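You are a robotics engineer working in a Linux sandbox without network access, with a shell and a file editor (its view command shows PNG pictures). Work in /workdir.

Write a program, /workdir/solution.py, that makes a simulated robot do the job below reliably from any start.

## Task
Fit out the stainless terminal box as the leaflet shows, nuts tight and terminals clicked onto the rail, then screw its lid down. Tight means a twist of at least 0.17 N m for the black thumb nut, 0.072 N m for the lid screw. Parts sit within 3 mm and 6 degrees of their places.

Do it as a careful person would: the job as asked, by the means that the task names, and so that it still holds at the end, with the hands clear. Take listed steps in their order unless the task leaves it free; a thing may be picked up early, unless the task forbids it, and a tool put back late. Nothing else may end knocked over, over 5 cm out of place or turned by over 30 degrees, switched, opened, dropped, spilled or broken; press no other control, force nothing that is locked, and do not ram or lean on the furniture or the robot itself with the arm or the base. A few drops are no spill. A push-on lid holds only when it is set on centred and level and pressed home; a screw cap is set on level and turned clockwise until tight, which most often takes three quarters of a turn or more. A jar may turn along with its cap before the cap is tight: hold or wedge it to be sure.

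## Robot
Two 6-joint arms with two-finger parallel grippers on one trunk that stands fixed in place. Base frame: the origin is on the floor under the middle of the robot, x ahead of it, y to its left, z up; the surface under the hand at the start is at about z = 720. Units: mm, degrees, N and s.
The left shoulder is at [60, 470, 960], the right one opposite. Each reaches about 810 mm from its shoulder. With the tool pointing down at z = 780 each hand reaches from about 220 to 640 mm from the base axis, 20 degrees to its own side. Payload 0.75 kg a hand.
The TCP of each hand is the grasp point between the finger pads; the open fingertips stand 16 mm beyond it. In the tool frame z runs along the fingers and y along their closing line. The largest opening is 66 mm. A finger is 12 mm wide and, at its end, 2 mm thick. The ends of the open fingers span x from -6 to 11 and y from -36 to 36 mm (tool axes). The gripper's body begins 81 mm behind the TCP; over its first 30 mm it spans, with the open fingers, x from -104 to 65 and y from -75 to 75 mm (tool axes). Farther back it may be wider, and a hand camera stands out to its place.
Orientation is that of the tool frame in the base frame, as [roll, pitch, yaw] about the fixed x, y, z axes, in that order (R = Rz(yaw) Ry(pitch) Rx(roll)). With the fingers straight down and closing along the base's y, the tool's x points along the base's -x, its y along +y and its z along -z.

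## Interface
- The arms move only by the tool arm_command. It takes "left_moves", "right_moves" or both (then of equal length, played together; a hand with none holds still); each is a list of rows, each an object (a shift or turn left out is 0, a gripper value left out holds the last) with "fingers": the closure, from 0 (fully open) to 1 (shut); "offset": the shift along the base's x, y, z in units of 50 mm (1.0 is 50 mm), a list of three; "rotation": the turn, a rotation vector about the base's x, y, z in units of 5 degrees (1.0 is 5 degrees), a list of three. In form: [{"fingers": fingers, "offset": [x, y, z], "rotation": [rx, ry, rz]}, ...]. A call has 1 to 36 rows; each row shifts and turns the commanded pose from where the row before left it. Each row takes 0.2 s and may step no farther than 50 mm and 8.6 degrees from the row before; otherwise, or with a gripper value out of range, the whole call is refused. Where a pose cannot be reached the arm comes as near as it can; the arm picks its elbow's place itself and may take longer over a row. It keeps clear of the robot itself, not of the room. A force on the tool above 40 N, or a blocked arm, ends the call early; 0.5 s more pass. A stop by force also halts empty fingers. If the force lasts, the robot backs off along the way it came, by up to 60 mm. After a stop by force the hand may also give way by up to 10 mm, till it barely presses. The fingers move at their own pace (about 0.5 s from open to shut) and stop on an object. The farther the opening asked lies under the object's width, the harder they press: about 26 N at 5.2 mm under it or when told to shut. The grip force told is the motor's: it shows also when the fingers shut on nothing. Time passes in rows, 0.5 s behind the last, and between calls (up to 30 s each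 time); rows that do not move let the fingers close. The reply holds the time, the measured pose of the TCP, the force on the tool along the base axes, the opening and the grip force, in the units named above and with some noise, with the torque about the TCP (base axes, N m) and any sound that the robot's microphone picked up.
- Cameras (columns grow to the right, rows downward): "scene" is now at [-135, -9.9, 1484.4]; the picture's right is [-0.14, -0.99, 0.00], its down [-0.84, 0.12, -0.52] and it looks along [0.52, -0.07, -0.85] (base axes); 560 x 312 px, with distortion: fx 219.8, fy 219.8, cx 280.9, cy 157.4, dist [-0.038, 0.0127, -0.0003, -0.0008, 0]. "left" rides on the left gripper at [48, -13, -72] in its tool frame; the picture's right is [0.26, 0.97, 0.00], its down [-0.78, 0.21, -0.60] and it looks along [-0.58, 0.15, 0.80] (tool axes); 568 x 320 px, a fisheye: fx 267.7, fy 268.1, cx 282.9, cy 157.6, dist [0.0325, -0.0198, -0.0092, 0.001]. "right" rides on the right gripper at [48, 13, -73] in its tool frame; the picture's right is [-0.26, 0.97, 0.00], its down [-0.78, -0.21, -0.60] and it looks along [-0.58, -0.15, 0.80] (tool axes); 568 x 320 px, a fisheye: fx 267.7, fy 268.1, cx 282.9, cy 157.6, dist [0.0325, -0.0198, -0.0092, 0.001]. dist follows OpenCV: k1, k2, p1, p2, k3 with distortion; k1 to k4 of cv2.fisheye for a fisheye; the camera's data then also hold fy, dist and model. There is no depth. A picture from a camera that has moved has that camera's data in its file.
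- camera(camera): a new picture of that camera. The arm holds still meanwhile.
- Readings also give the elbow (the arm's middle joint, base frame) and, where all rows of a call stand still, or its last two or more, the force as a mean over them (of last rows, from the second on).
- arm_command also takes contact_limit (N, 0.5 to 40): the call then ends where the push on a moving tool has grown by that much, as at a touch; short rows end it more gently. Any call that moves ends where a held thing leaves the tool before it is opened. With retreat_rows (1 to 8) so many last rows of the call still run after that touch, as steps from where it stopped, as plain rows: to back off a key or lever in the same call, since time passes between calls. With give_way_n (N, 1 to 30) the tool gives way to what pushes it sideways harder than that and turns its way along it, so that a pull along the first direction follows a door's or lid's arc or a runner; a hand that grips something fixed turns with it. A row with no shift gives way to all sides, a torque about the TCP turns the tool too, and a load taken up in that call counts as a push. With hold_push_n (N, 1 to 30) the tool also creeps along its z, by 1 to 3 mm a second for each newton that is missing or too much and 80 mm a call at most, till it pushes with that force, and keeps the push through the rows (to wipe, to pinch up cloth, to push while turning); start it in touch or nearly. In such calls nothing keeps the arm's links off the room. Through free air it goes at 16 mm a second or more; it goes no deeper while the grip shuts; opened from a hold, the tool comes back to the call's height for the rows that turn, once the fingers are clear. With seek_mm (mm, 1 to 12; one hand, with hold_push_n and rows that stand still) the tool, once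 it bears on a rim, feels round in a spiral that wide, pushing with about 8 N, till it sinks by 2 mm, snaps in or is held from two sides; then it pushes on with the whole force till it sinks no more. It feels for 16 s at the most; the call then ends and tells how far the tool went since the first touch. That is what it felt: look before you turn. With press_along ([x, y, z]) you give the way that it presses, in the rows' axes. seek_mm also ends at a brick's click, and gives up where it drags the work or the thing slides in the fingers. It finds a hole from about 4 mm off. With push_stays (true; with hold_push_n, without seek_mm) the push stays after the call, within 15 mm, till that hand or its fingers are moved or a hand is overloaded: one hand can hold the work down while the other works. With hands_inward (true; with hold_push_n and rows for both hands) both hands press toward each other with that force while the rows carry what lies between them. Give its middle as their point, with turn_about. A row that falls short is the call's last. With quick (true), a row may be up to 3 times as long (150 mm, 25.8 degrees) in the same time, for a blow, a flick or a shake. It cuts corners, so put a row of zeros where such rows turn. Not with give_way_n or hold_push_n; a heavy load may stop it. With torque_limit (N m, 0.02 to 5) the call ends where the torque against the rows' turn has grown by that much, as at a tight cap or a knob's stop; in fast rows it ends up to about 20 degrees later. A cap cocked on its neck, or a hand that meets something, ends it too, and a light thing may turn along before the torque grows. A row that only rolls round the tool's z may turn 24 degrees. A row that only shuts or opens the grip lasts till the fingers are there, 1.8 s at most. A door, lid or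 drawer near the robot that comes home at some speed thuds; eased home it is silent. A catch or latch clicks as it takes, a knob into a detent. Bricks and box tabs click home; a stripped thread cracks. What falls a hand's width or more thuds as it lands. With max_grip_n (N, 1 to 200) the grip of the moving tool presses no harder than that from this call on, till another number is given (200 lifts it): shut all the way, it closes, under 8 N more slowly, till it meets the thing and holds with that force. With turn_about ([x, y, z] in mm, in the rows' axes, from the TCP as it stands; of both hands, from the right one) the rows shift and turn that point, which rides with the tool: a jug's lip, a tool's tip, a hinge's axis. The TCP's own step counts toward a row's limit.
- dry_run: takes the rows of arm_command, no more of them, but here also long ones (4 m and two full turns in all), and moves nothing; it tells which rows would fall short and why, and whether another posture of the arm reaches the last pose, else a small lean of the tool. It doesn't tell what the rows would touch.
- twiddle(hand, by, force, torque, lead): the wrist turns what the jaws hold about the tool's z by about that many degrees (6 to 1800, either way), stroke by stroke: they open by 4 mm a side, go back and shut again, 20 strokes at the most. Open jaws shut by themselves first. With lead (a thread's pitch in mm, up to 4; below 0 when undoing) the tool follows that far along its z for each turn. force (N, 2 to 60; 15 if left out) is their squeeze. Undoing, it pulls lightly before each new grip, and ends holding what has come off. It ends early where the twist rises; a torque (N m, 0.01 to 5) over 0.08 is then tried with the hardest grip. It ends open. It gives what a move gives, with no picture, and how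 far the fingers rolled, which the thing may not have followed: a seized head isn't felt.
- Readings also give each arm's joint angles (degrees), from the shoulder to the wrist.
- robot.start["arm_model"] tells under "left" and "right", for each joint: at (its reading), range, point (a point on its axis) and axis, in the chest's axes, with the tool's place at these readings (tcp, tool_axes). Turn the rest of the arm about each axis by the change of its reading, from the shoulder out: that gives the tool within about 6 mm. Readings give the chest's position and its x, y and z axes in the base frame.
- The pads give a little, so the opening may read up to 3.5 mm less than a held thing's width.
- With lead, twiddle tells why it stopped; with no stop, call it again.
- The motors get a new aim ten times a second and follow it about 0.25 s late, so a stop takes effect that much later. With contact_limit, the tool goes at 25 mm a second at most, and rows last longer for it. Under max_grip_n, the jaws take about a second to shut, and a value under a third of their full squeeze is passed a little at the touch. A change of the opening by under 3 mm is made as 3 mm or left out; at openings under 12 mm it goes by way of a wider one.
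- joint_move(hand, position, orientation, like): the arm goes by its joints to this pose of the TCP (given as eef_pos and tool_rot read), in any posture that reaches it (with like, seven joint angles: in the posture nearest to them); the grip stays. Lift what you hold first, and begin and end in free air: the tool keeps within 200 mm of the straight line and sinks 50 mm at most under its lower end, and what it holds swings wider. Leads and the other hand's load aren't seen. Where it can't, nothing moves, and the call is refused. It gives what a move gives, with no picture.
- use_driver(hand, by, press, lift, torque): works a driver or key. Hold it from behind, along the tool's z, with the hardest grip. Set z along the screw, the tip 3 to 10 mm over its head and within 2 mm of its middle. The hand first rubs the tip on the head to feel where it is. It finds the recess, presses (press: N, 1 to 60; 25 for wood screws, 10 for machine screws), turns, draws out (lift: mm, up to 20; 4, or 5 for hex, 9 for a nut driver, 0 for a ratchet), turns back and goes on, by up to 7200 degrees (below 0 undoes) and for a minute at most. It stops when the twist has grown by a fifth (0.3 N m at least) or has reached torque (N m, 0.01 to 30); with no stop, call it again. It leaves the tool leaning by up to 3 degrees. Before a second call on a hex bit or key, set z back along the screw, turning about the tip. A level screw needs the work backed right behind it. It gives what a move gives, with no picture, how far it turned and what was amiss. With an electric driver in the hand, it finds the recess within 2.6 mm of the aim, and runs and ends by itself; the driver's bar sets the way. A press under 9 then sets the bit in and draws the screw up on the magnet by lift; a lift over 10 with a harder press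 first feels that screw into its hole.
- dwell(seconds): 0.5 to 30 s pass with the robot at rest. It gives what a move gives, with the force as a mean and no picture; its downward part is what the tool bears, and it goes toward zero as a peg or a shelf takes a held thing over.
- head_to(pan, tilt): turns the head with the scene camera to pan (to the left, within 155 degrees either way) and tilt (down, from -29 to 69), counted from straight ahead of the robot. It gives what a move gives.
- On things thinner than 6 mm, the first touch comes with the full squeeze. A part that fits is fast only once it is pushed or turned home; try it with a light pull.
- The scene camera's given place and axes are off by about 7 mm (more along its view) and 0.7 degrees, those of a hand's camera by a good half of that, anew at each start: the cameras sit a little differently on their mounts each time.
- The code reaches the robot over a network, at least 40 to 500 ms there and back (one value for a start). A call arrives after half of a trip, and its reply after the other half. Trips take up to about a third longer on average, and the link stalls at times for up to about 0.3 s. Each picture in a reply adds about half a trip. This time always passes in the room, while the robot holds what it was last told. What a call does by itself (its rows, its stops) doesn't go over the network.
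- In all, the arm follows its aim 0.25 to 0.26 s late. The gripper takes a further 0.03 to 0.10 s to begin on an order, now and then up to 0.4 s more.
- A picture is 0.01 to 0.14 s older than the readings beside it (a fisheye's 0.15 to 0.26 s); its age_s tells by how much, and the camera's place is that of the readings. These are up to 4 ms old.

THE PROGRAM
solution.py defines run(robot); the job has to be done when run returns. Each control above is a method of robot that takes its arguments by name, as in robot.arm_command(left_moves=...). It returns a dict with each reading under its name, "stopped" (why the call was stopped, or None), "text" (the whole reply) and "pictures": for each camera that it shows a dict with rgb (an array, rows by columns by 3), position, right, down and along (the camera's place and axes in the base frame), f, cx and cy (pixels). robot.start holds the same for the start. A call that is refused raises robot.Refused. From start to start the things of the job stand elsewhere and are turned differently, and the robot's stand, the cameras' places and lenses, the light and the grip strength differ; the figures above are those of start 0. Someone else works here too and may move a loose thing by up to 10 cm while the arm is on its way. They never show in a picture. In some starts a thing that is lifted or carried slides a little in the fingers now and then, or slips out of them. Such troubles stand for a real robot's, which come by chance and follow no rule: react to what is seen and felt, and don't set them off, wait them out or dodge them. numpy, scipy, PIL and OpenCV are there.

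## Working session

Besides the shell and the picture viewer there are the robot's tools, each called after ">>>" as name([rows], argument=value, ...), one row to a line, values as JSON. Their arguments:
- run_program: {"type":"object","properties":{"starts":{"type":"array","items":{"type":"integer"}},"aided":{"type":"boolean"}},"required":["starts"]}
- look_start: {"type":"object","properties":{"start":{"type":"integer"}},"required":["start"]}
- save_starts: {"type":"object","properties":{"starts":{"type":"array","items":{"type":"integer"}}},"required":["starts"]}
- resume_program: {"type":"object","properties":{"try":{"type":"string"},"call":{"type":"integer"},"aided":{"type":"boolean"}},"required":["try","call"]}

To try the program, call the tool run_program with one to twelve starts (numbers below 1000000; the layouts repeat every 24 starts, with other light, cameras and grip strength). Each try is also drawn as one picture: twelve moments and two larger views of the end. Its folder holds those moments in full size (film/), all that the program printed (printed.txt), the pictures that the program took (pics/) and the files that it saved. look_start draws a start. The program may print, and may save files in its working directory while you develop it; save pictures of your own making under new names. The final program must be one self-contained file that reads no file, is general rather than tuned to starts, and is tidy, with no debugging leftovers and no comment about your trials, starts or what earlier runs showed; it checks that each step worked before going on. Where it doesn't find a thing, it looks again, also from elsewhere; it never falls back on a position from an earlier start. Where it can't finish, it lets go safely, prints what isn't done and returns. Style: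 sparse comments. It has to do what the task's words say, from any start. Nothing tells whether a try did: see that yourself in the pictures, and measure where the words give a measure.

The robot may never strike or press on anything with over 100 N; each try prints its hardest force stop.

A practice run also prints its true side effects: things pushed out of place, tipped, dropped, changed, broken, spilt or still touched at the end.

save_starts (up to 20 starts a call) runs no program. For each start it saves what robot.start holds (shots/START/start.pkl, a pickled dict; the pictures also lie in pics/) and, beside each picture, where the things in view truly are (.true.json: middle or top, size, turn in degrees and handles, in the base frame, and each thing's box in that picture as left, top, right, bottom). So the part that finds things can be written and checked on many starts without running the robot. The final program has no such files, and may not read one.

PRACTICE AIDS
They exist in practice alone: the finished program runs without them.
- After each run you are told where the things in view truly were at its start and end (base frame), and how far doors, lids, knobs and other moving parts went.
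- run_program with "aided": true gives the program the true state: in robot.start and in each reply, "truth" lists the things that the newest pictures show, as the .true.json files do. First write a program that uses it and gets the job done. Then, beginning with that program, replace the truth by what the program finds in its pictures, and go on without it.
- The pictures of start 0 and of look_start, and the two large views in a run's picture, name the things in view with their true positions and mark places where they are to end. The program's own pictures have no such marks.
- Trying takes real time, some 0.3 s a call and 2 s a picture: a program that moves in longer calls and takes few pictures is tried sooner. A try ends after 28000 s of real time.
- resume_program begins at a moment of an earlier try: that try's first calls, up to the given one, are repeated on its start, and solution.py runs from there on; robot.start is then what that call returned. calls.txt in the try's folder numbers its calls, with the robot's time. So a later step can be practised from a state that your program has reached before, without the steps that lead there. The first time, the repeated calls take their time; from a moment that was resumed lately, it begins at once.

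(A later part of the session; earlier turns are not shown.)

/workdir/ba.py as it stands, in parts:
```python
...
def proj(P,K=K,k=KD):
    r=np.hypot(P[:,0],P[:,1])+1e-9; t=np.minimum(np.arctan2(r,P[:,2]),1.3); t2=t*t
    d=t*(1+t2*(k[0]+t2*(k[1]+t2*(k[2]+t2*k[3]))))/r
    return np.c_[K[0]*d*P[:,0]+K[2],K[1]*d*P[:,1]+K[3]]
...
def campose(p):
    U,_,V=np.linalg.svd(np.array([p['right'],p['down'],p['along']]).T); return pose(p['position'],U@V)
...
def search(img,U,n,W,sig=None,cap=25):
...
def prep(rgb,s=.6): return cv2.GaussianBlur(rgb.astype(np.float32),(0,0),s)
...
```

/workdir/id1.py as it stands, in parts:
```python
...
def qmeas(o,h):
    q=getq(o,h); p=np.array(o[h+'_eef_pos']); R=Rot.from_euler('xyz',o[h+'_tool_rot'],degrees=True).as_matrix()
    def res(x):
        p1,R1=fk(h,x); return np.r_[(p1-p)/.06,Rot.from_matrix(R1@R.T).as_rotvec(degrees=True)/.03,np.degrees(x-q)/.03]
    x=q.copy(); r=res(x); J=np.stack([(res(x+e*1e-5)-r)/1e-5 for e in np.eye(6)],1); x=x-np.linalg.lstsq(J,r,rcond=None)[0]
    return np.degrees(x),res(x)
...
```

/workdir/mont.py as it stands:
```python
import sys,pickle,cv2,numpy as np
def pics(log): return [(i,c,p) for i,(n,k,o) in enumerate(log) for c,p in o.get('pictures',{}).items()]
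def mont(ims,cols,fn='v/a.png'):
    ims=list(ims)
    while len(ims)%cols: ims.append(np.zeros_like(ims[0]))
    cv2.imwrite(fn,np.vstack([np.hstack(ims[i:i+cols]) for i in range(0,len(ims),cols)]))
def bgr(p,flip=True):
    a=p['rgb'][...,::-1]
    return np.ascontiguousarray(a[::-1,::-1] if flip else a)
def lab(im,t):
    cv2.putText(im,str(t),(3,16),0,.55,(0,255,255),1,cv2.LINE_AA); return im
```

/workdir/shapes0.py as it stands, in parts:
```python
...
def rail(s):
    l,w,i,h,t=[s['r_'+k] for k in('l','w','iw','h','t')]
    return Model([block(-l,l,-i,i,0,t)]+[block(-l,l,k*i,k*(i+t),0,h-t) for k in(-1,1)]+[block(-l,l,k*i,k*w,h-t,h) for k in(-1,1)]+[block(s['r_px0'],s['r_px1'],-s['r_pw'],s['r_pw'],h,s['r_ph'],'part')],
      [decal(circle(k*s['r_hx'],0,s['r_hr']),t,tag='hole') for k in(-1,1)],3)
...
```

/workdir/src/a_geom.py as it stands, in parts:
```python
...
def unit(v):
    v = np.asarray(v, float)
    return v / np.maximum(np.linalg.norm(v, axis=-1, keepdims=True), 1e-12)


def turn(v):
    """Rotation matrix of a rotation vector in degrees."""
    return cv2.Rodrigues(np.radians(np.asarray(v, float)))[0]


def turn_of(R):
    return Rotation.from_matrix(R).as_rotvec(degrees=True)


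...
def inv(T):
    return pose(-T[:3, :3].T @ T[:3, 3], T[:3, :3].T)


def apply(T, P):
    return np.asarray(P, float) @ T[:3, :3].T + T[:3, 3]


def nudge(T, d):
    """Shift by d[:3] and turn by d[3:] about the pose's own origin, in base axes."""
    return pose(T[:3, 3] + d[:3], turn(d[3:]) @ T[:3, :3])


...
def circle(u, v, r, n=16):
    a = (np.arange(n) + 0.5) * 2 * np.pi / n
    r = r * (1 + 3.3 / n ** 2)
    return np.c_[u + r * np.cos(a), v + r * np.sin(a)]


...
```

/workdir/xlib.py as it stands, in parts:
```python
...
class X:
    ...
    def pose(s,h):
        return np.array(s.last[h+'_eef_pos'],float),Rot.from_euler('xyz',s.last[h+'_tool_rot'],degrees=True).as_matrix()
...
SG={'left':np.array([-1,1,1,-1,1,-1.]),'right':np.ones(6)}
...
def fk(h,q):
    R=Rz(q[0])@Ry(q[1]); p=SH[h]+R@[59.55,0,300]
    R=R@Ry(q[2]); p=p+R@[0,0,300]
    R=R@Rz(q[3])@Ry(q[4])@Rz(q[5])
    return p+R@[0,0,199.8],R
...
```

```bash
cd /workdir && cat > id4.py <<'E'
from id2 import *
np.set_printoptions(precision=2,suppress=True,linewidth=200)
rec=pickle.load(open(f'runs/008_start0/rec.pkl','rb')); h='right'; q0=None
for t,k,o in rec:
    q=qmeas(o,h)[0]; p=np.array(o[h+'_eef_pos'])
    if q0 is None: q0,p0,t0=q,p,o['time']
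    F=o.get(h+'_mean force',o[h+'_ft_force'])
    extra=[l for l in o['text'].split('\n') if not l.startswith(('left','right_','time','chest','head','right joints'))]
    print('%-8s %.1f'%(t,o['time']-t0),' '.join('%4.1f'%v for v in p-p0),'|',' '.join('%d'%round(v*100) for v in q-q0),'|',*F,*extra); q0,p0,t0=q,p,o['time']
E
python3 id4.py
```

```text
zero     0.0  0.0  0.0  0.0 | 0 0 0 0 0 0 | -5.81 -4.26 0.02
zero     0.8  0.2  0.1  0.0 | -1 2 -3 0 -1 0 | -5.25 -4.3 0.38
zero     0.7  0.1  0.1  0.1 | 0 0 -2 0 0 0 | -5.02 -4.21 -0.02
zero     0.8  0.1  0.0  0.0 | -2 1 -1 1 0 -1 | -5.2 -3.86 0.54
zero     1.0  0.1  0.3  0.2 | 1 2 -8 1 3 1 | -4.7 -4.0 0.33
zero     0.7  0.1  0.1  0.0 | -1 0 -1 3 -3 -1 | -4.47 -3.42 0.33
zero     0.8  0.1  0.0  0.0 | 0 0 0 -3 -3 1 | -4.35 -3.64 0.51
zero     0.8  0.1  0.0  0.1 | -1 1 -3 0 2 0 | -4.24 -3.43 0.06
tiny     0.7  0.1  0.1  0.0 | 0 3 -5 0 2 0 | -4.06 -3.28 0.32
tiny     0.8  0.1  0.0  0.0 | -1 1 -1 0 0 0 | -3.78 -2.8 0.27
tiny     0.7  0.3 -0.2  0.0 | -3 1 -1 -1 -1 -1 | -3.84 -2.46 0.38
tiny     0.8  0.1  0.1  0.0 | 0 1 -2 0 -1 0 | -4.13 -2.94 0.45
tiny     0.8  0.0  0.0  0.0 | 0 0 0 0 0 0 | -3.12 -2.58 0.33
tiny     0.7  0.1  0.0  0.0 | -1 1 -1 1 0 4 | -3.29 -2.51 0.61
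tiny     0.8  0.1  0.0  0.0 | -1 3 -5 0 3 0 | -3.34 -2.52 0.21
tiny     0.7  0.0  0.1  0.0 | 1 0 -1 0 0 0 | -3.04 -2.25 -0.04
tiny3    1.4  0.2  0.0  0.0 | -1 1 -2 0 -1 -1 | -2.93 -2.25 0.34
tiny3    1.4  0.0  0.2 -0.1 | 0 1 -1 4 -4 0 | -2.97 -2.11 0.32
tiny3    1.3  0.1  0.0  0.0 | -1 2 -3 1 1 -6 | -2.52 -1.88 0.53
tiny3    1.4  0.0  0.1  0.0 | 1 2 -4 0 3 0 | -2.44 -1.98 0.49
tiny3    1.3  0.1  0.0 -0.1 | -1 2 -1 0 -1 0 | -2.24 -1.76 0.46
tiny3    1.4  0.1  0.0  0.0 | -2 1 -1 1 0 -1 | -2.28 -1.62 0.32
tiny3    1.3  0.1  0.0  0.0 | -1 1 -1 0 0 0 | -2.05 -1.46 0.34
tiny3    1.4  0.0  0.0 -0.1 | 0 1 0 0 -1 0 | -1.96 -1.79 0.24
down.7   0.8  0.0  0.0  0.0 | 0 0 0 0 0 0 | -2.5 -1.8 -0.5
down.7   0.7  0.3  0.1  0.1 | 0 -1 0 -3 -8 0 | -0.7 -0.5 1.6
down.7   0.8  0.2  0.2  0.0 | 0 -1 1 0 -11 0 | -0.8 -0.9 1.4
down.7   0.7  0.0  0.0 -0.1 | 0 1 0 0 -1 0 | -1.2 -0.8 0.7
down.7   0.8  0.3  0.2 -0.3 | -2 5 -2 3 -9 -1 | -1.4 -1.1 1.3
down.7   0.8  0.0  0.0 -0.1 | 0 -1 3 0 -5 0 | -2.0 -2.2 1.4
down.7   0.7  0.0  0.1 -0.8 | 2 11 -2 -3 -2 1 | -2.8 -2.1 1.4
down.7   0.8  0.5  0.4 -0.2 | 0 2 0 0 -19 0 | -0.6 -0.3 2.3
down.7   0.7  0.2  0.0 -0.9 | -1 10 1 0 -10 -1 | -0.6 -0.5 0.8
down.7   0.9  0.5  0.4 -0.1 | -1 1 1 3 -21 -1 | 0.0 1.3 1.3
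down.7   0.7 -0.1  0.0 -0.2 | 2 2 0 -3 1 1 | -0.3 0.3 1.9
down.7   0.8  0.0  0.0 -1.5 | -2 14 5 4 -15 -2 | -0.5 -0.3 2.0
down.7   0.7  0.3  0.3 -0.3 | 0 2 3 0 -18 0 | 0.4 1.6 1.5
down.7   0.8  0.3  0.0 -0.9 | -2 9 3 -1 -15 -1 | -0.8 1.2 2.3
down.7   0.8 -0.1  0.0 -0.2 | 1 1 1 0 -1 0 | 1.0 0.9 1.6
down.7   0.7  0.1  0.2 -0.7 | 1 7 3 0 -12 0 | 0.2 1.1 2.5
down.7   0.8  0.2 -0.1 -0.8 | -2 7 3 -1 -10 -1 | 0.6 -0.1 2.7
down.7   0.7 -0.3  0.1 -0.7 | 3 2 10 1 -12 1 | 0.5 0.6 2.5
down.7   0.8  0.3 -0.3 -0.9 | -4 9 2 -1 -9 -2 | 0.3 0.6 1.3
down.7   0.7 -0.6  0.0 -0.8 | 4 -2 21 1 -19 2 | 0.5 1.0 2.6
down.7+3 1.5 -0.1 -0.2 -0.4 | -2 1 6 2 -2 -1 | 1.28 1.11 1.78
down.7+3 1.5 -0.1 -0.2 -1.2 | 0 14 0 -3 -2 1 | -0.37 -0.31 1.46
down.7+3 1.3  0.4  0.3 -1.0 | 0 12 -1 0 -18 0 | 0.02 0.0 2.04
down.7+3 1.4 -0.1 -0.1 -0.2 | 0 1 2 0 0 0 | 0.0 -0.16 1.56
down.7+3 1.3  0.2  0.1 -1.0 | -1 8 6 0 -19 0 | 0.07 -0.04 1.66
down.7+3 1.4  0.1  0.1 -0.3 | -1 2 3 3 -10 -1 | 0.78 0.51 1.61
down.7+3 1.4  0.3  0.2 -0.3 | -1 1 4 0 -18 0 | 1.0 0.94 2.01
down.7+3 1.3 -0.2  0.1 -0.5 | 2 1 8 1 -11 1 | 0.83 0.85 2.02
down.7+3 1.4 -0.1 -0.1 -0.5 | 0 2 7 0 -9 0 | 1.08 1.14 1.99
down.7+3 1.3  0.2 -0.3 -0.9 | -2 4 10 -4 -16 -1 | 1.19 0.93 1.89
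down.7+3 1.4  0.0  0.0 -0.4 | -1 3 4 2 -7 -6 | 0.6 1.11 2.18
down.7+3 1.3 -0.3  0.0 -0.9 | 2 4 12 1 -16 1 | 0.78 1.06 1.7
down2/4  1.4 -0.2 -0.3 -3.0 | -2 26 15 2 -24 -1 | 0.4 0.1 2.4
down2/4  1.4  0.2  0.0 -1.5 | -1 10 13 0 -31 -1 | 1.5 0.5 1.1
down2/4  1.3 -0.1  0.1 -1.5 | 2 14 7 -3 -18 2 | 1.1 -0.2 1.7
down2/4  1.4  0.3  0.3 -2.2 | 0 22 6 0 -32 0 | 1.1 0.4 1.4
down2/4  1.3 -0.5 -0.3 -2.6 | 0 20 18 3 -27 -1 | 0.6 -0.5 0.8
down2/4  1.4  0.6  0.4 -1.7 | -1 15 8 0 -41 -1 | 2.2 1.1 1.8
down2/4  1.4 -0.4 -0.4 -1.4 | 0 5 20 0 -21 0 | 2.0 1.5 2.3
down2/4  1.3 -0.4 -0.2 -2.7 | 1 12 36 0 -51 0 | 1.1 1.1 1.6
down2/4  1.4 -0.1 -0.5 -2.4 | -2 27 2 -4 -8 0 | -1.5 -0.6 1.8
down2/4  1.3  0.1  0.3 -1.7 | 2 18 2 1 -21 1 | -0.7 -1.5 2.4
down2/4  1.4 -0.1  0.2 -2.4 | 1 23 9 4 -32 0 | -0.5 -0.2 1.0
down2/4  1.3  0.8  0.5 -0.9 | -1 10 2 -3 -36 0 | 0.4 0.8 1.6
down.7cl 0.8 -0.1  0.0 -0.7 | 0 4 7 3 -10 -1 | 1.9 0.8 1.7
down.7cl 0.8 -0.7 -0.5 -1.9 | 2 17 9 -3 -2 2 | -1.0 -0.9 1.8
down.7cl 0.7  0.1  0.1 -0.2 | -1 1 2 3 -9 -1 | -0.3 -0.1 2.4
down.7cl 0.8  0.2  0.1 -0.9 | -1 11 -1 0 -11 0 | -0.2 0.5 1.7
down.7cl 0.7  0.0  0.0 -0.1 | 0 1 0 0 -1 0 | -0.4 0.3 2.4
down.7cl 0.8  0.1  0.0 -1.1 | -1 14 -1 0 -10 0 | 0.0 0.3 1.3
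down.7cl 0.8  0.1  0.1 -1.0 | 0 12 0 0 -11 0 | -0.4 -0.3 1.2
down.7cl 0.7 -0.1 -0.1 -0.2 | 0 0 5 0 -6 0 | -0.5 0.5 1.1
up3      0.8 -0.4 -0.4 -0.1 | 0 1 -1 0 17 0 | -0.5 0.0 0.9
up3      0.8 -0.7 -0.9 -0.2 | -2 1 3 -2 30 0 | 1.6 -0.1 -0.1
up3      0.7 -1.2 -1.1  0.1 | 0 -1 0 -1 48 0 | 0.2 0.2 -0.6
up3      0.8 -1.3 -0.8  0.1 | 2 -2 2 3 40 0 | 1.0 0.8 -2.6
up3      0.7 -0.6 -1.0  0.3 | -3 1 -8 -2 44 -1 | -0.8 -0.1 -2.2
up3      0.8 -0.7 -0.5  0.8 | 1 -5 -7 0 40 1 | 0.1 -0.2 -4.5
up3      0.7 -0.4 -0.4  2.9 | -1 -32 -2 3 40 -1 | -0.5 -0.6 -2.8
up3      1.0  0.4  0.7  3.4 | 3 -21 -34 -2 48 2 | 0.2 0.2 -3.0
up3      0.7 -0.4 -0.6  2.3 | -3 -23 -6 2 41 -2 | -0.2 -0.6 -3.8
up3      0.8 -0.2  0.1  2.9 | 3 -33 -2 -2 26 2 | 0.0 -0.4 -3.0
y.7      0.7  0.7  0.5  1.5 | -1 -4 -24 0 15 0 | -0.8 -0.8 -2.2
y.7      0.8  0.8  0.7  1.0 | 0 1 -23 0 8 0 | -2.0 -1.4 -2.2
y.7      0.7  0.3  0.3  0.5 | 0 0 -10 0 4 0 | -1.9 -1.3 -1.7
y.7      0.8  0.5  0.2  0.7 | -3 0 -16 2 13 -2 | -0.9 -1.4 -1.4
y.7      0.8  0.4  0.9  1.3 | 5 -4 -21 -1 6 3 | -2.5 -2.8 -2.3
y.7      0.7  0.1  0.2  0.2 | 1 1 -6 0 5 0 | -1.6 -1.6 -1.8
y.7      0.8  0.1  0.8  0.8 | 6 1 -19 0 13 8 | -3.0 -3.6 -2.3
y.7      0.7  0.4  0.9  1.2 | 5 -2 -21 0 10 2 | -3.1 -3.5 -1.0
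y.7      0.8  0.1  0.2  0.2 | 2 -1 -3 -1 0 6 | -2.3 -2.7 -1.5
y.7      0.7  0.7  1.3  1.8 | 7 0 -38 -2 20 4 | -3.0 -3.6 -1.3
y.7      0.8 -0.2  0.5  0.1 | 6 0 -3 0 0 8 | -2.5 -3.7 -0.4
y.7      0.8  0.7  1.3  1.6 | 5 2 -38 4 18 2 | -4.2 -4.7 -0.6
y.7      0.7 -0.3  0.7  0.3 | 10 0 -6 -3 1 10 | -4.4 -5.2 0.0
y.7      0.8 -0.1  0.6  0.6 | 6 0 -12 0 10 8 | -4.2 -4.5 0.3
y.7      0.7  0.2  0.9  0.8 | 6 -2 -12 1 0 3 | -5.4 -4.7 0.1
y.7      0.8  0.3  1.1  0.8 | 7 8 -31 1 19 8 | -5.4 -5.1 -0.5
x.7      0.8  0.5  0.5 -0.1 | 0 15 -24 0 9 0 | -4.2 -5.6 0.6
x.7      0.7  0.0 -0.2  0.0 | -1 0 -1 1 2 -1 | -5.0 -5.9 0.1
x.7      0.8  0.7  0.8  0.0 | 1 16 -30 0 10 1 | -5.2 -6.0 -0.1
x.7      0.7  0.0  0.1  0.0 | 1 2 -3 -1 1 -4 | -4.5 -4.9 -0.1
x.7      0.8  0.6  0.5  0.0 | 1 13 -24 -3 10 1 | -4.9 -5.4 -0.6
x.7      0.8  0.4  0.4 -0.2 | 0 13 -20 0 8 0 | -5.2 -4.8 0.5
x.7      0.7  0.1  0.2 -0.3 | 1 10 -12 0 5 0 | -5.5 -4.5 -0.2
x.7      0.8  0.4  0.2 -0.3 | -1 13 -16 0 7 0 | -6.4 -4.9 0.1
x.7      0.7  0.9  0.8  0.6 | 0 17 -43 0 24 0 | -6.3 -4.5 -0.1
x.7      0.8  0.1  0.1  0.0 | -1 0 -1 3 -3 -1 | -4.0 -3.1 1.0
x.7      0.8  0.4  0.3 -0.4 | 1 13 -15 -3 3 1 | -6.7 -4.5 -0.5
x.7      0.7  0.2  0.2 -0.1 | -3 4 -6 6 -1 3 | -6.4 -4.7 0.9
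x.7      0.8  0.9  0.5 -0.4 | -1 27 -41 -4 20 -10 | -6.0 -4.7 -0.2
x.7      0.7  1.0 -0.2  0.8 | -8 0 -16 -1 10 -9 | -7.1 -5.3 0.5
x.7      0.8  0.4 -0.2 -0.9 | -5 14 -7 0 -2 -2 | -6.0 -4.5 0.0
x.7      0.8  0.2  0.0  0.1 | -1 2 -6 0 3 -1 | -6.1 -5.1 -0.1
jm       0.8 -8.9 -8.8  6.9 | -8 -196 214 3 127 -10 | 5.2 5.6 -0.7
jm       0.7 -0.8 -0.6 -0.3 | 2 -2 10 -3 15 1 | 4.0 3.2 -1.4
jm       0.8  0.7 -0.6  0.2 | -10 -1 -2 0 1 -10 | 2.8 3.8 -2.9
jm       0.8 -0.2 -0.4  0.1 | -3 -2 1 2 10 -2 | 1.5 2.5 -2.5
jm       0.7  0.5 -1.1  0.4 | -12 -6 3 -4 7 -10 | 0.8 0.9 -2.6
jm       0.8  0.2 -0.1  0.1 | -3 1 -4 1 5 -6 | -1.2 -0.3 -2.8
jm       0.7  0.2 -0.6  0.1 | -8 0 -2 4 8 -10 | -2.3 -2.5 -1.2
jm       0.9  0.8  0.0  1.0 | -6 0 -21 0 15 -3 | -2.3 -1.9 -2.1
zero     0.8  0.1  0.0  0.2 | -1 -1 -1 0 1 0 | -2.7 -1.79 -1.61
zero     0.7  0.2  0.1  0.1 | -1 1 -3 0 -1 0 | -2.3 -1.69 -1.42
zero     0.8  0.1  0.0  0.2 | -1 -3 1 0 -1 0 | -2.7 -1.69 -1.49
gw       0.7  0.4  0.1  0.2 | -1 2 -8 -3 0 0 | -3.7 -2.8 -2.3
gw       0.8  0.1  0.0  0.1 | -1 0 -1 0 0 0 | -4.3 -2.4 -1.5
gw       0.8  0.9  0.9  0.1 | 0 -3 2 1 -39 0 | -0.6 -0.4 0.7
zero     0.7  0.1  0.0  0.0 | -1 1 -1 0 0 0 | -0.18 0.1 -0.43
zero     0.8  0.0  0.0  0.0 | 0 0 0 0 0 0 | 0.16 0.25 -0.14
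zero     0.7  0.1  0.0  0.1 | -1 0 -1 1 0 -6 | -0.21 0.28 0.14
tl       0.8 -0.3 -0.9  0.2 | 1 1 -4 -16 32 -452 | -4.7 -2.9 -1.2
tl       0.8  0.0  0.1  0.0 | -1 3 -6 5 4 -501 | -2.7 -1.4 0.1
tl       0.7  0.2  0.3  0.1 | -1 -1 0 5 -9 -496 | 0.8 0.3 0.4
zero     0.8  0.1  0.0  0.0 | 0 1 -1 -2 0 -5 | -0.71 -0.64 -0.4
zero     0.7  0.0  0.0  0.0 | 0 0 0 0 0 0 | -0.96 -0.52 -0.22
zero     0.8  0.1  0.0  0.1 | -1 0 -1 0 0 0 | -0.88 -0.24 -0.1
tw       4.5  0.7 -0.6  0.1 | -4 1 -5 -18 2 -49 | -2.15 -1.92 -0.4 fingers rolled: 0.0 strokes: 0 stopped: the jaws are shut, and hold nothing
zero     0.7  0.1  0.0  0.0 | -1 1 -1 0 0 0 | -2.11 -1.55 -0.54
zero     0.8  0.0  0.0  0.1 | 0 1 -2 0 2 0 | -1.87 -1.74 -0.43
zero     0.7  0.1  0.0  0.0 | -1 1 -1 0 0 0 | -2.05 -1.18 -0.71
hp       1.0 -1.4 -0.9  0.4 | 2 -3 -1 1 50 1 | -1.75 -1.26 -0.9
zero     0.8  0.0 -0.1  0.1 | 0 0 -2 -2 8 0 | -2.8 -2.6 -1.52
zero     0.7  0.1  0.1  0.2 | -1 0 -4 2 -1 -1 | -2.82 -1.94 -1.14
zero     0.8  0.1  0.0  0.1 | -1 0 -1 0 0 0 | -2.27 -2.02 -1.46
```

```bash
cd /workdir
python3 -c "
from mont import *
L=pickle.load(open('runs/007_start0/log.pkl','rb'))
P=pics(L)[3:]
g=lambda p:(255*(bgr(p)/255)**.55).astype(np.uint8)
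mont([lab(cv2.resize(g(p),None,fx=1.6,fy=1.6,interpolation=cv2.INTER_CUBIC),(i,L[i-1 if c=='left' else i-2][2][c+'_gripper_width'])) for i,c,p in P[0:2]+P[4:6]+P[8:10]],2,'v/a.png')
print([(L[i-1 if c=='left' else i-2][2][c+'_gripper_width']) for i,c,p in P])
"
```

```text
[66.1, 66.1, 50.1, 50.1, 33.0, 33.0, 16.0, 16.0, 0.0, 0.0]
```

View /workdir/v/a.png

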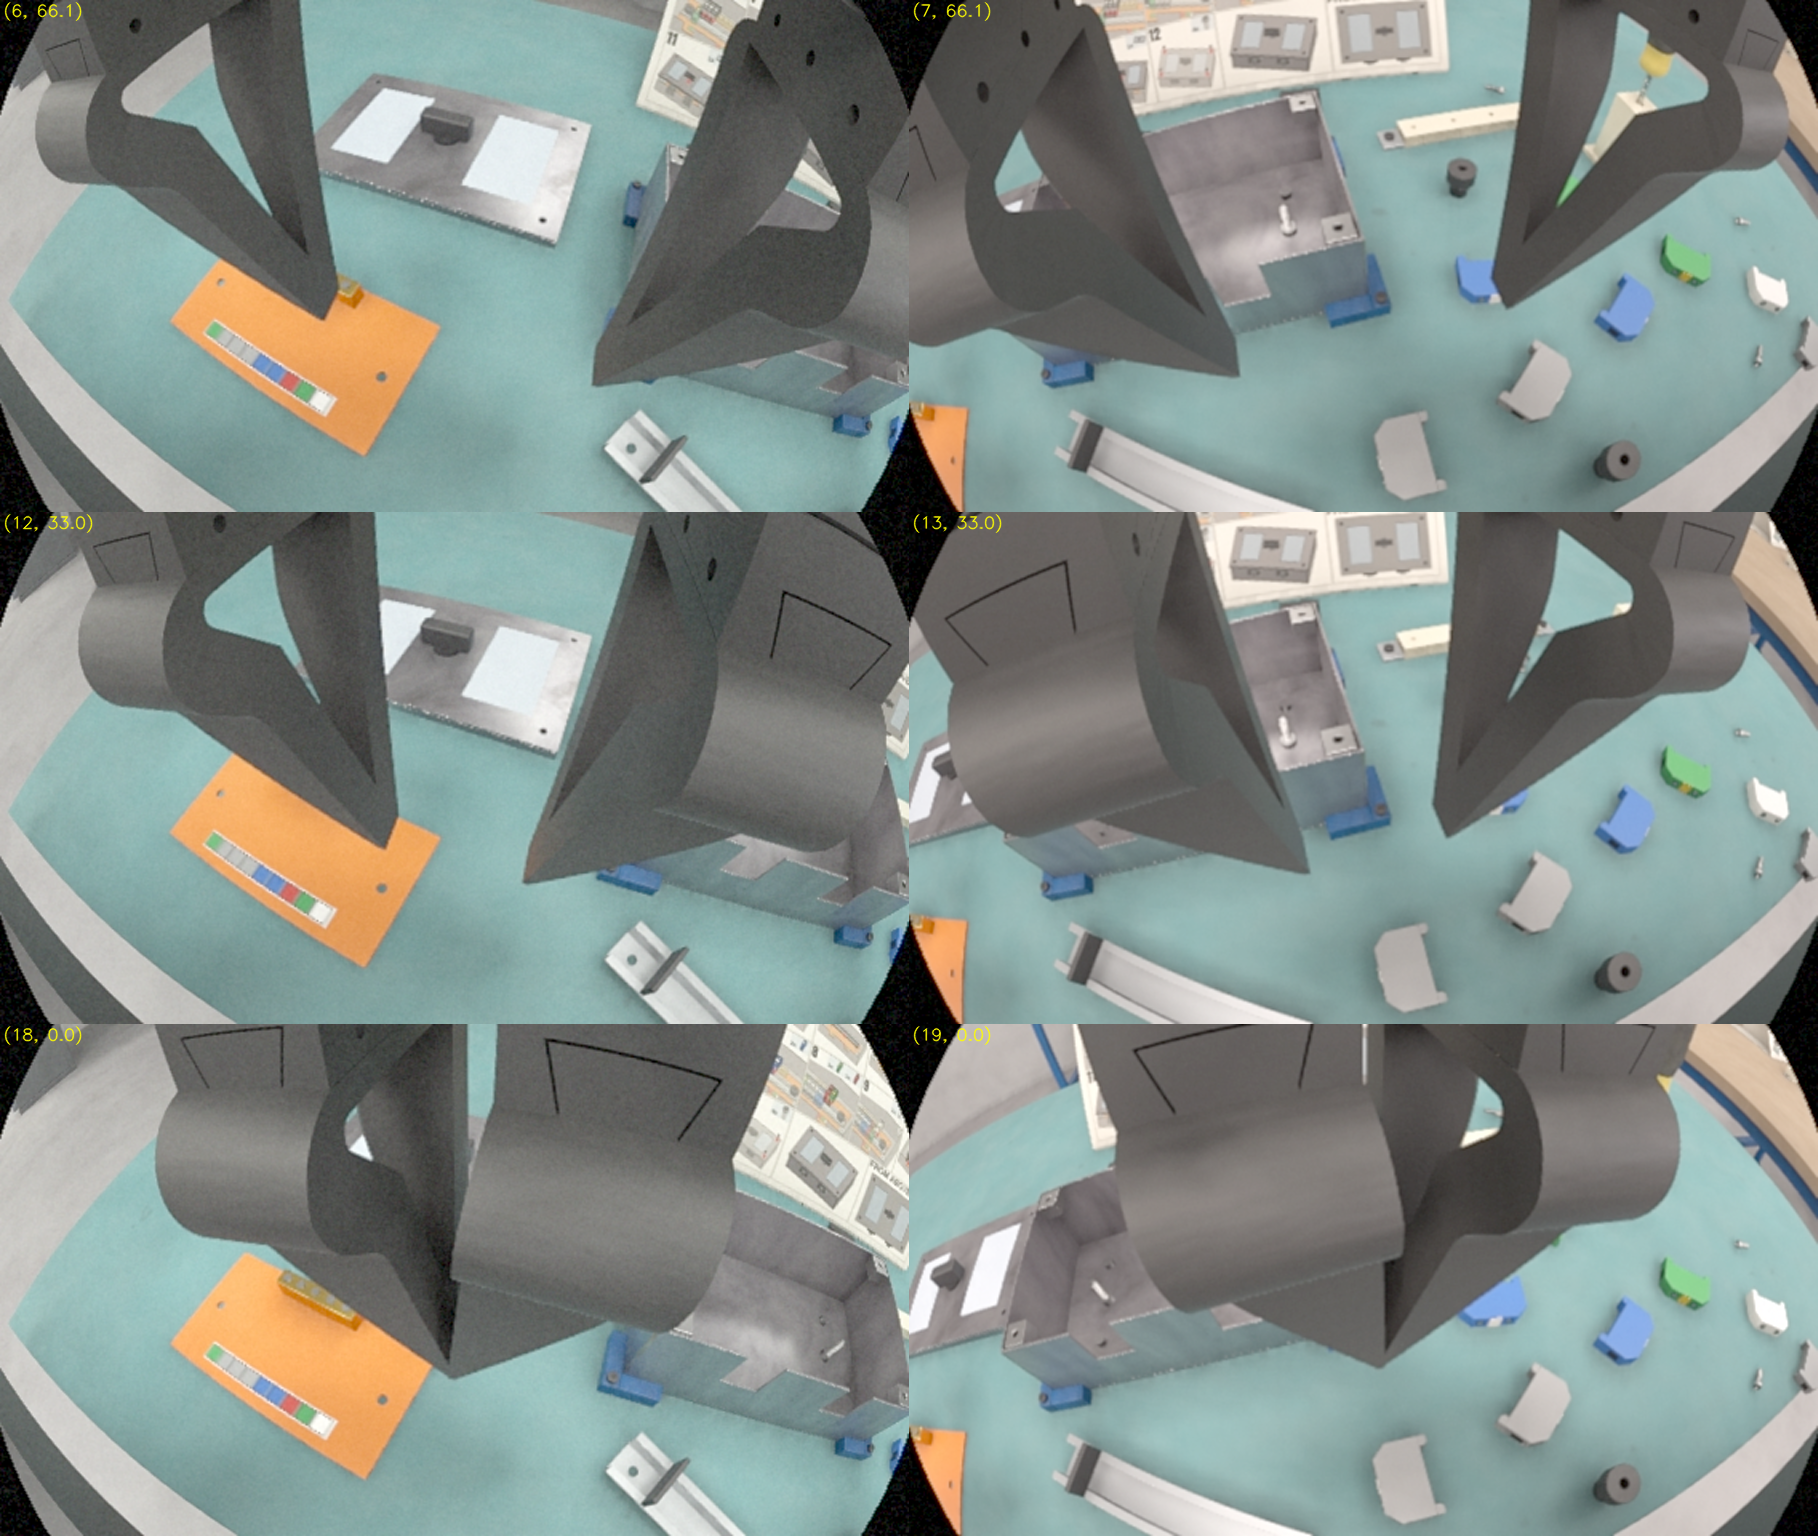

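```bash
cd /workdir && cat > f0.py <<'E'
from ba import *
import xlib as X
for h in('left','right'):
    M=[];E=[]
    for s in range(24):
        o=pickle.load(open(f'shots/{s}/start.pkl','rb')); am=o['arm_model'][h]
        q=np.radians(np.array(am['at'])[[0,1,3,4,5,6]])*X.SG[h]; T=pose(*X.fk(h,q)); C=campose(o['pictures'][h]); m=inv(T)@C
        M.append(np.r_[m[:3,3],turn_of(m[:3,:3])]); E.append(np.r_[T[:3,3]-np.array(am['tcp'])-o['chest position'],o['chest position']])
    M=np.array(M); print(h,M.mean(0),M.std(0),np.mean(E,0),np.std(E,0)); print(M[:4])
print(turn(M.mean(0)[3:]))
o=pickle.load(open(f'shots/0/start.pkl','rb')); print(o.keys())
print([ (pickle.load(open(f'shots/{s}/start.pkl','rb'))['pictures']['scene']['f']) for s in range(24)])
print([ (pickle.load(open(f'shots/{s}/start.pkl','rb'))['right_eef_pos']) for s in range(8)])
print([ (pickle.load(open(f'shots/{s}/start.pkl','rb'))['left_eef_pos']) for s in range(8)])
E
python3 f0.py
```

```text
left [ 48.37 -12.73 -72.56 -31.21 -24.02  72.38] [0.38 0.4  0.19 0.05 0.05 0.06] [ -0.09  -0.    -0.07   0.    -0.   960.01] [0.08 0.08 0.11 0.08 0.07 0.1 ]
[[ 47.8  -12.31 -72.55 -31.13 -23.97  72.37]
 [ 47.87 -13.21 -72.68 -31.17 -23.95  72.29]
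 [ 48.06 -11.9  -72.67 -31.21 -24.04  72.38]
 [ 48.95 -13.08 -72.76 -31.2  -23.96  72.26]]
right [ 48.31  12.82 -73.28 -25.73 -33.42 100.84] [0.13 0.13 0.2  0.06 0.05 0.06] [ -0.08   0.    -0.06   0.    -0.   960.01] [0.11 0.07 0.1  0.08 0.07 0.1 ]
[[ 48.2   12.78 -73.47 -25.62 -33.41 100.82]
 [ 48.45  12.86 -73.08 -25.67 -33.38 100.74]
 [ 48.29  12.89 -73.52 -25.7  -33.42 100.84]
 [ 48.43  12.98 -73.6  -25.73 -33.4  100.73]]
[[-0.26 -0.77 -0.58]
 [ 0.97 -0.21 -0.15]
 [-0.   -0.6   0.8 ]]
dict_keys(['stopped', 'text', 'time', 'left_eef_pos', 'left_tool_rot', 'left_ft_force', 'left_torque', 'left_gripper_width', 'left_grip_force', 'left_joint angles', 'left_elbow', 'right_eef_pos', 'right_tool_rot', 'right_ft_force', 'right_torque', 'right_gripper_width', 'right_grip_force', 'right_joint angles', 'right_elbow', 'chest position', 'chest axes', 'head pan, tilt', 'pictures', 'arm_model'])
[219.8, 264.0, 266.3, 216.8, 197.6, 203.4, 202.4, 253.0, 240.8, 235.1, 195.4, 202.4, 264.2, 203.9, 208.4, 240.3, 226.0, 220.5, 241.9, 230.9, 202.6, 202.6, 225.6, 211.5]
[[353.7, -222.7, 1029.8], [410.8, -411.4, 1048.2], [363.1, -205.8, 1008.0], [337.1, -101.8, 1029.2], [408.4, -254.4, 983.3], [342.0, -83.0, 1002.5], [326.3, -132.9, 993.9], [270.8, -102.0, 1056.1]]
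[[344.8, 77.5, 1015.2], [288.0, 2.1, 945.6], [337.1, 105.7, 1013.4], [370.2, 267.3, 970.6], [270.3, 103.9, 1070.4], [369.4, 194.8, 1023.5], [403.9, 270.1, 988.7], [327.0, 134.1, 1040.7]]
```

```bash
cd /workdir && cat > f0.py <<'E'
from ba import *
import xlib as X
from id1 import qmeas
for fn in ('007_start0','007_start7','005_start0'):
  L=pickle.load(open(f'runs/{fn}/log.pkl','rb'))
  for h in('left','right'):
    M=[]
    for n,k,o in L:
        if h+'_eef_pos' in o: last=o
        if h in o.get('pictures',{}):
            m=inv(pose(*X.fk(h,np.radians(qmeas(last,h)[0]))))@campose(o['pictures'][h]); M.append(np.r_[m[:3,3],turn_of(m[:3,:3])])
    M=np.array(M); print(fn,h,M[0],M[1:].mean(0),M[1:].std(0))
E
python3 f0.py
```

```text
007_start0 left [ 47.95 -12.34 -72.43 -31.13 -23.97  72.42] [ 47.82 -12.25 -72.5  -31.14 -23.95  72.41] [0.12 0.07 0.16 0.01 0.02 0.01]
007_start0 right [ 48.36  12.74 -73.47 -25.56 -33.4  100.79] [ 48.29  12.84 -73.46 -25.63 -33.39 100.81] [0.1  0.12 0.15 0.02 0.01 0.01]
007_start7 left [ 48.03 -13.03 -72.66 -31.24 -24.01  72.34] [ 47.89 -12.92 -72.49 -31.29 -24.01  72.34] [0.11 0.05 0.11 0.02 0.02 0.03]
007_start7 right [ 48.55  12.79 -73.42 -25.76 -33.4  100.78] [ 48.38  12.74 -73.03 -25.76 -33.41 100.74] [0.16 0.06 0.15 0.02 0.02 0.04]
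005_start0 left [ 47.95 -12.34 -72.43 -31.13 -23.97  72.42] [ 48.06 -12.42 -72.57 -31.13 -23.98  72.41] [0.37 0.28 0.19 0.02 0.06 0.03]
005_start0 right [ 48.36  12.74 -73.47 -25.56 -33.4  100.79] [ 48.2   12.76 -73.41 -25.67 -33.36 100.81] [0.29 0.12 0.11 0.05 0.04 0.03]
```

```bash
cd /workdir && cat > f1.py <<'E'
from ba import *
from mont import *
import xlib as X
from id1 import qmeas
from scipy.optimize import least_squares
CALM={'right':[0.08,1.87,-1.53,0.14,0.26,-0.06],'left':[-0.52,1.74,-3.74,-0.31,-0.16,-0.06]}
V=[];M0=[];SG=[]
for s in (0,7):
  L=pickle.load(open(f'runs/007_start{s}/log.pkl','rb'))
  for h in('left','right'):
    ms=[]
    for i,(n,k,o) in enumerate(L):
        if h+'_eef_pos' in o: last=o
        if i and h in o.get('pictures',{}):
            p=o['pictures'][h]; ms.append(inv(pose(*X.fk(h,np.radians(qmeas(last,h)[0]))))@campose(p)); V.append(dict(m=len(M0),w=last[h+'_gripper_width'],rgb=p['rgb'],img=prep(p['rgb'])))
    M0.append(nudge(np.eye(4),np.array(CALM[h]) if s==0 else np.zeros(6))@ms[2]); SG.append([.4,.4,.4,.15,.15,.15] if s==0 else [3,3,3,.4,.4,.4])
# tip x0,x1,z,y,t ; base(z=-30) inner -x (x,y), inner +x (x,y), outer -x (x,y), outer +x (x,y)
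P0=np.array([-.5,8.3,15.3,0,1.5, -21.6,3.2, 15.4,3.2, -12,23, 12,23.])
def lines(P,w):
    x0,x1,z,y,t=P[:5]; b=P[5:].reshape(4,2); T=np.array([[x0,y,z],[x1,y,z],[x0,y+t,z],[x1,y+t,z]]); Bs=np.c_[b,[-30]*4]
    E=np.array([[T[0],Bs[0]],[T[1],Bs[1]],[T[2],Bs[2]],[T[3],Bs[3]],[T[0],T[1]],[T[1],T[3]]])+[0,w/2,0]
    return np.r_[E,E*[1,-1,1]]
def show(P,M,ids,z=2):
    ims=[]
    for i in ids:
        v=V[i]; im=cv2.resize((255*(v['rgb'][...,::-1]/255)**.55).astype(np.uint8),None,fx=z,fy=z,interpolation=cv2.INTER_CUBIC)
        for j,(a,b) in enumerate(lines(P,v['w'])):
            U=proj(apply(inv(M[v['m']]),a+np.linspace(0,1,14)[:,None]*(b-a)))
            for u in U: cv2.circle(im,tuple(np.round(((u+.5)*z-.5)*16).astype(int)),14,[(0,0,255),(0,255,255),(255,0,0),(0,255,0),(255,0,255),(255,255,255)][j%6],-1,cv2.LINE_AA,4)
        ims.append(np.ascontiguousarray(im[::-1,::-1][:540,130:-130]))
    return ims
if __name__=='__main__': mont(show(P0,M0,[0,5,2,7,4,9]),2)
E
python3 f1.py
```

```text
(no output)
```

View /workdir/v/a.png

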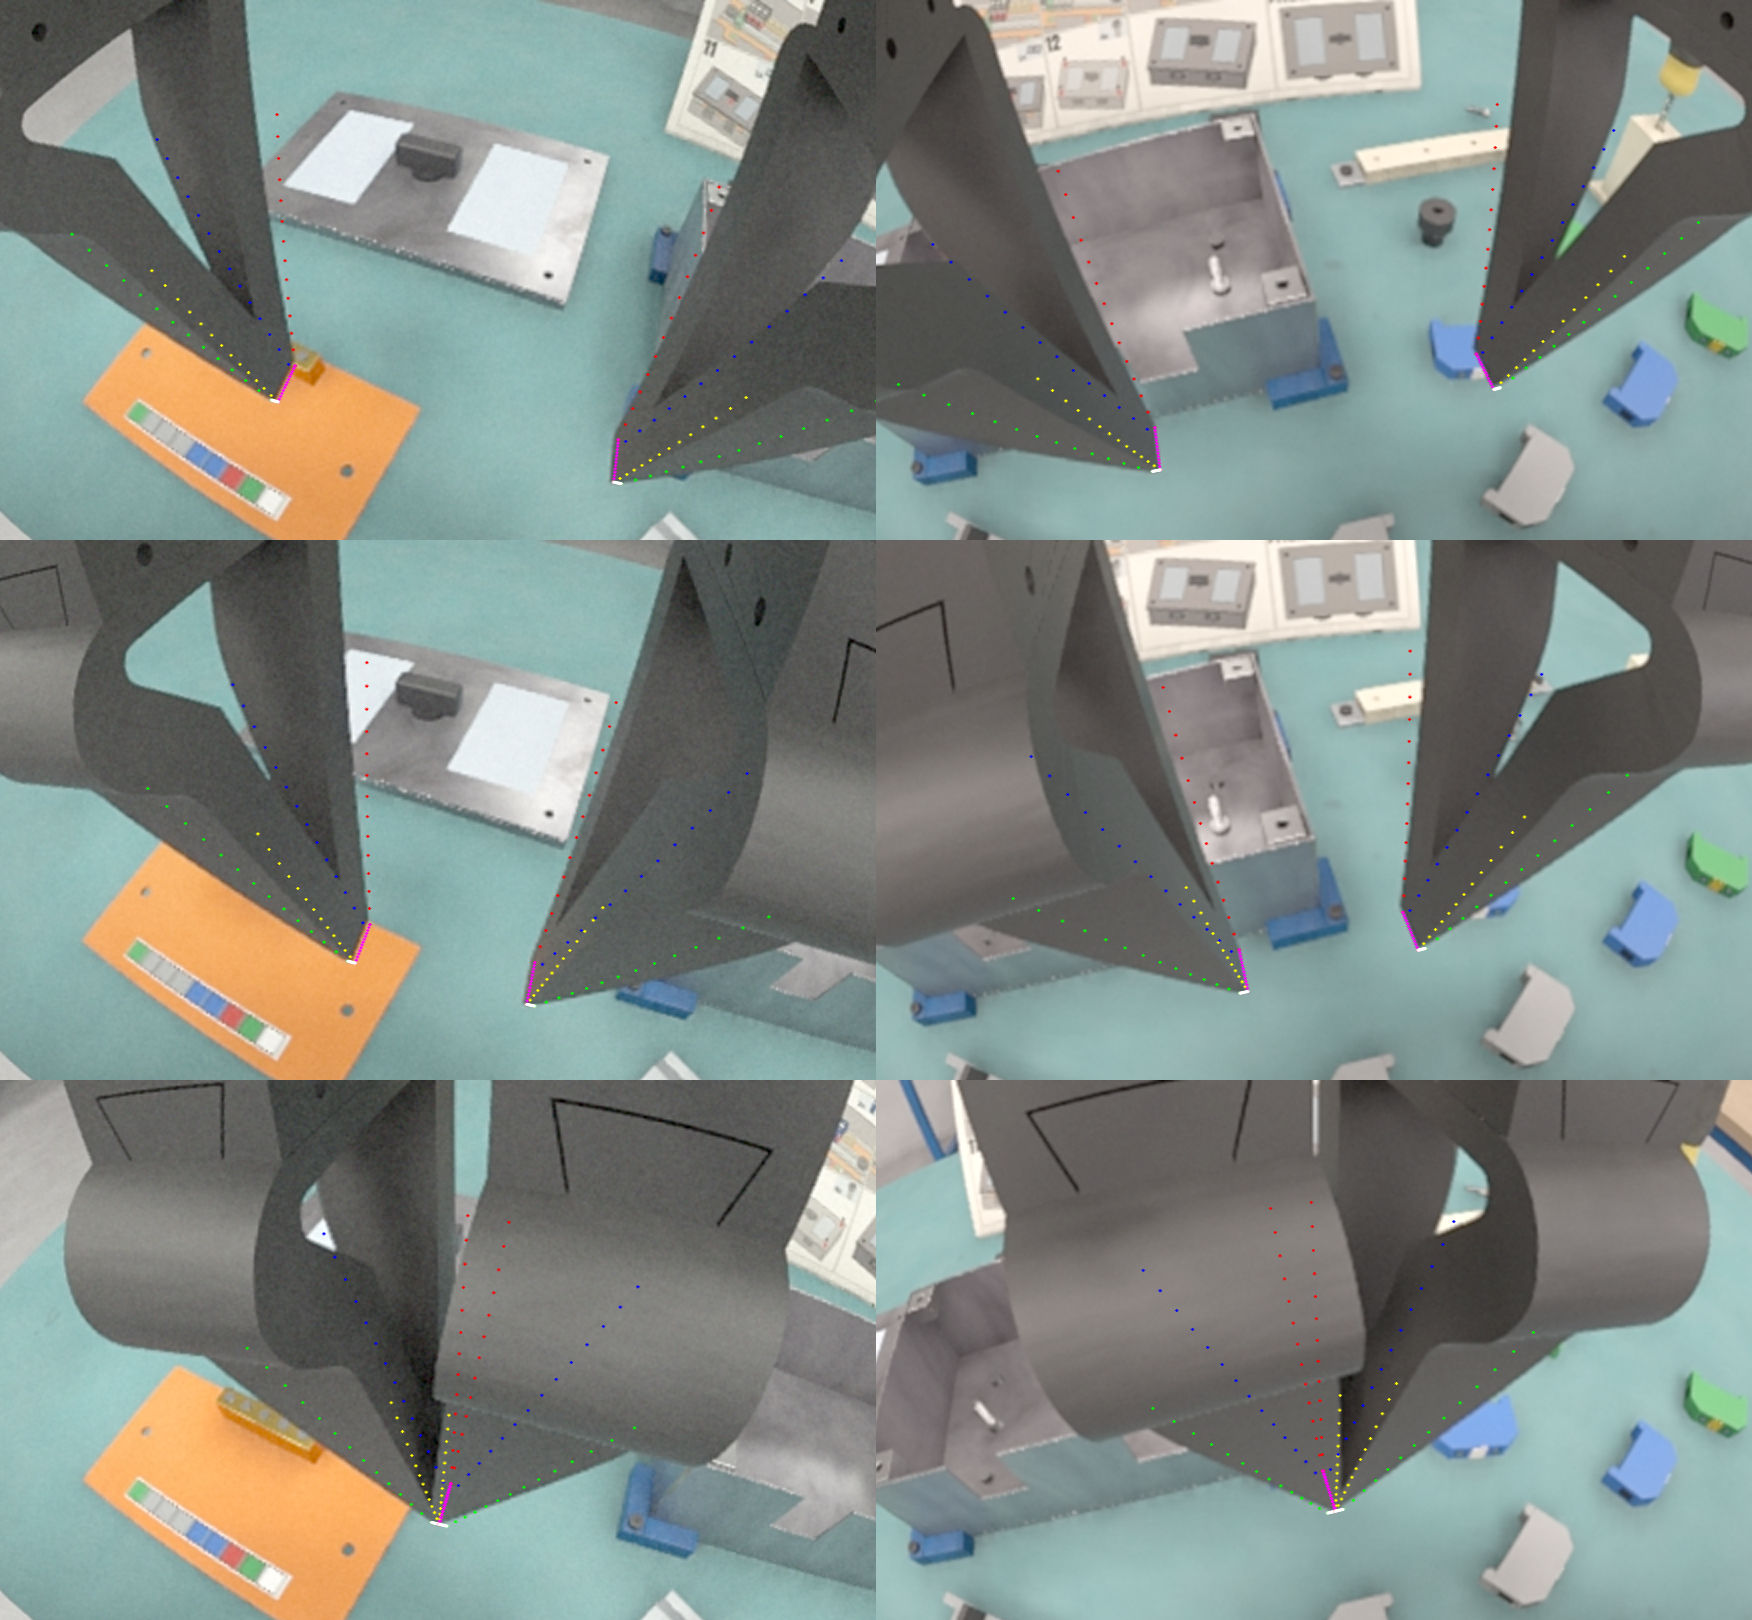

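```bash
cd /workdir && cat > f2.py <<'E'
from f1 import *
P=P0.copy(); P[6]=5.5; P[11]=16; M=list(M0); D=np.zeros((4,6))
for Wd in (7,5,3,2,1.5):
    obs=[]
    for v in V:
        E=lines(P,v['w']); I=inv(M[v['m']])
        for j in (0,3,4,6,9,10):
            if j%6!=3 and v['w']<30: continue
            t=np.linspace(.06,{0:.95,3:.55,4:.94}[j%6],12); a,b=E[j]; X_=a+t[:,None]*(b-a); U=proj(apply(I,X_)); d=unit(proj(apply(I,X_+.01*(b-a)))-U); n=np.c_[-d[:,1],d[:,0]]
            off,g=search(v['img'],U,n,Wd); obs.append((v,j,t,U+off[:,None]*n,n,np.clip((g-4)/15,0,1)))
    def res(x):
        P=x[:13]; D=x[13:].reshape(4,6); I=[inv(nudge(np.eye(4),d)@m) for d,m in zip(D,M0)]; r=[]
        for v,j,t,U,n,w in obs:
            a,b=lines(P,v['w'])[j]; r.append(((proj(apply(I[v['m']],a+t[:,None]*(b-a)))-U)*n).sum(1)*w/(Wd*.25))
        return np.concatenate(r+[(D/np.array(SG)).ravel()*3,(P-P0)/np.array([2,2,2,.5,.5]+[6]*8)])
    s=least_squares(res,np.r_[P,D.ravel()],loss='cauchy',max_nfev=6); P=s.x[:13]; D=s.x[13:].reshape(4,6); M=[nudge(np.eye(4),d)@m for d,m in zip(D,M0)]
    print(Wd,P,np.median(abs(s.fun))*Wd*.25)
print(D)
pickle.dump((P,M),open('fing.pkl','wb'))
mont(show(P,M,[0,5,2,7,10,15]),2)
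E
python3 f2.py
```

```text
7 [ -1.45   8.29  14.89  -0.16   1.31 -20.94   5.44  15.4    3.2  -12.    23.    16.4   22.99] 0.44735132104981135
5 [ -1.73   8.11  14.91  -0.05   1.28 -19.94   5.25  15.4    3.2  -12.    23.    16.5   23.01] 0.3142507361473905
3 [ -1.14   8.99  15.3   -0.04   0.88 -17.22   4.39  15.4    3.2  -12.    23.    17.72  22.1 ] 0.17279382301150525
2 [ -1.17   8.94  15.33  -0.03   0.94 -17.18   4.35  15.4    3.2  -12.    23.    17.66  22.08] 0.16075944281424537
1.5 [ -1.17   8.92  15.33  -0.03   0.95 -17.18   4.34  15.4    3.2  -12.    23.    17.66  22.08] 0.13600132519902655
[[ 0.55 -0.8  -0.45 -0.01  0.   -0.11]
 [ 0.65 -0.08  0.03 -0.02  0.01  0.7 ]
 [ 3.68 -0.22  0.34 -1.48  0.01 -1.29]
 [-2.4  -1.95  2.63 -0.03 -0.06  0.31]]
```

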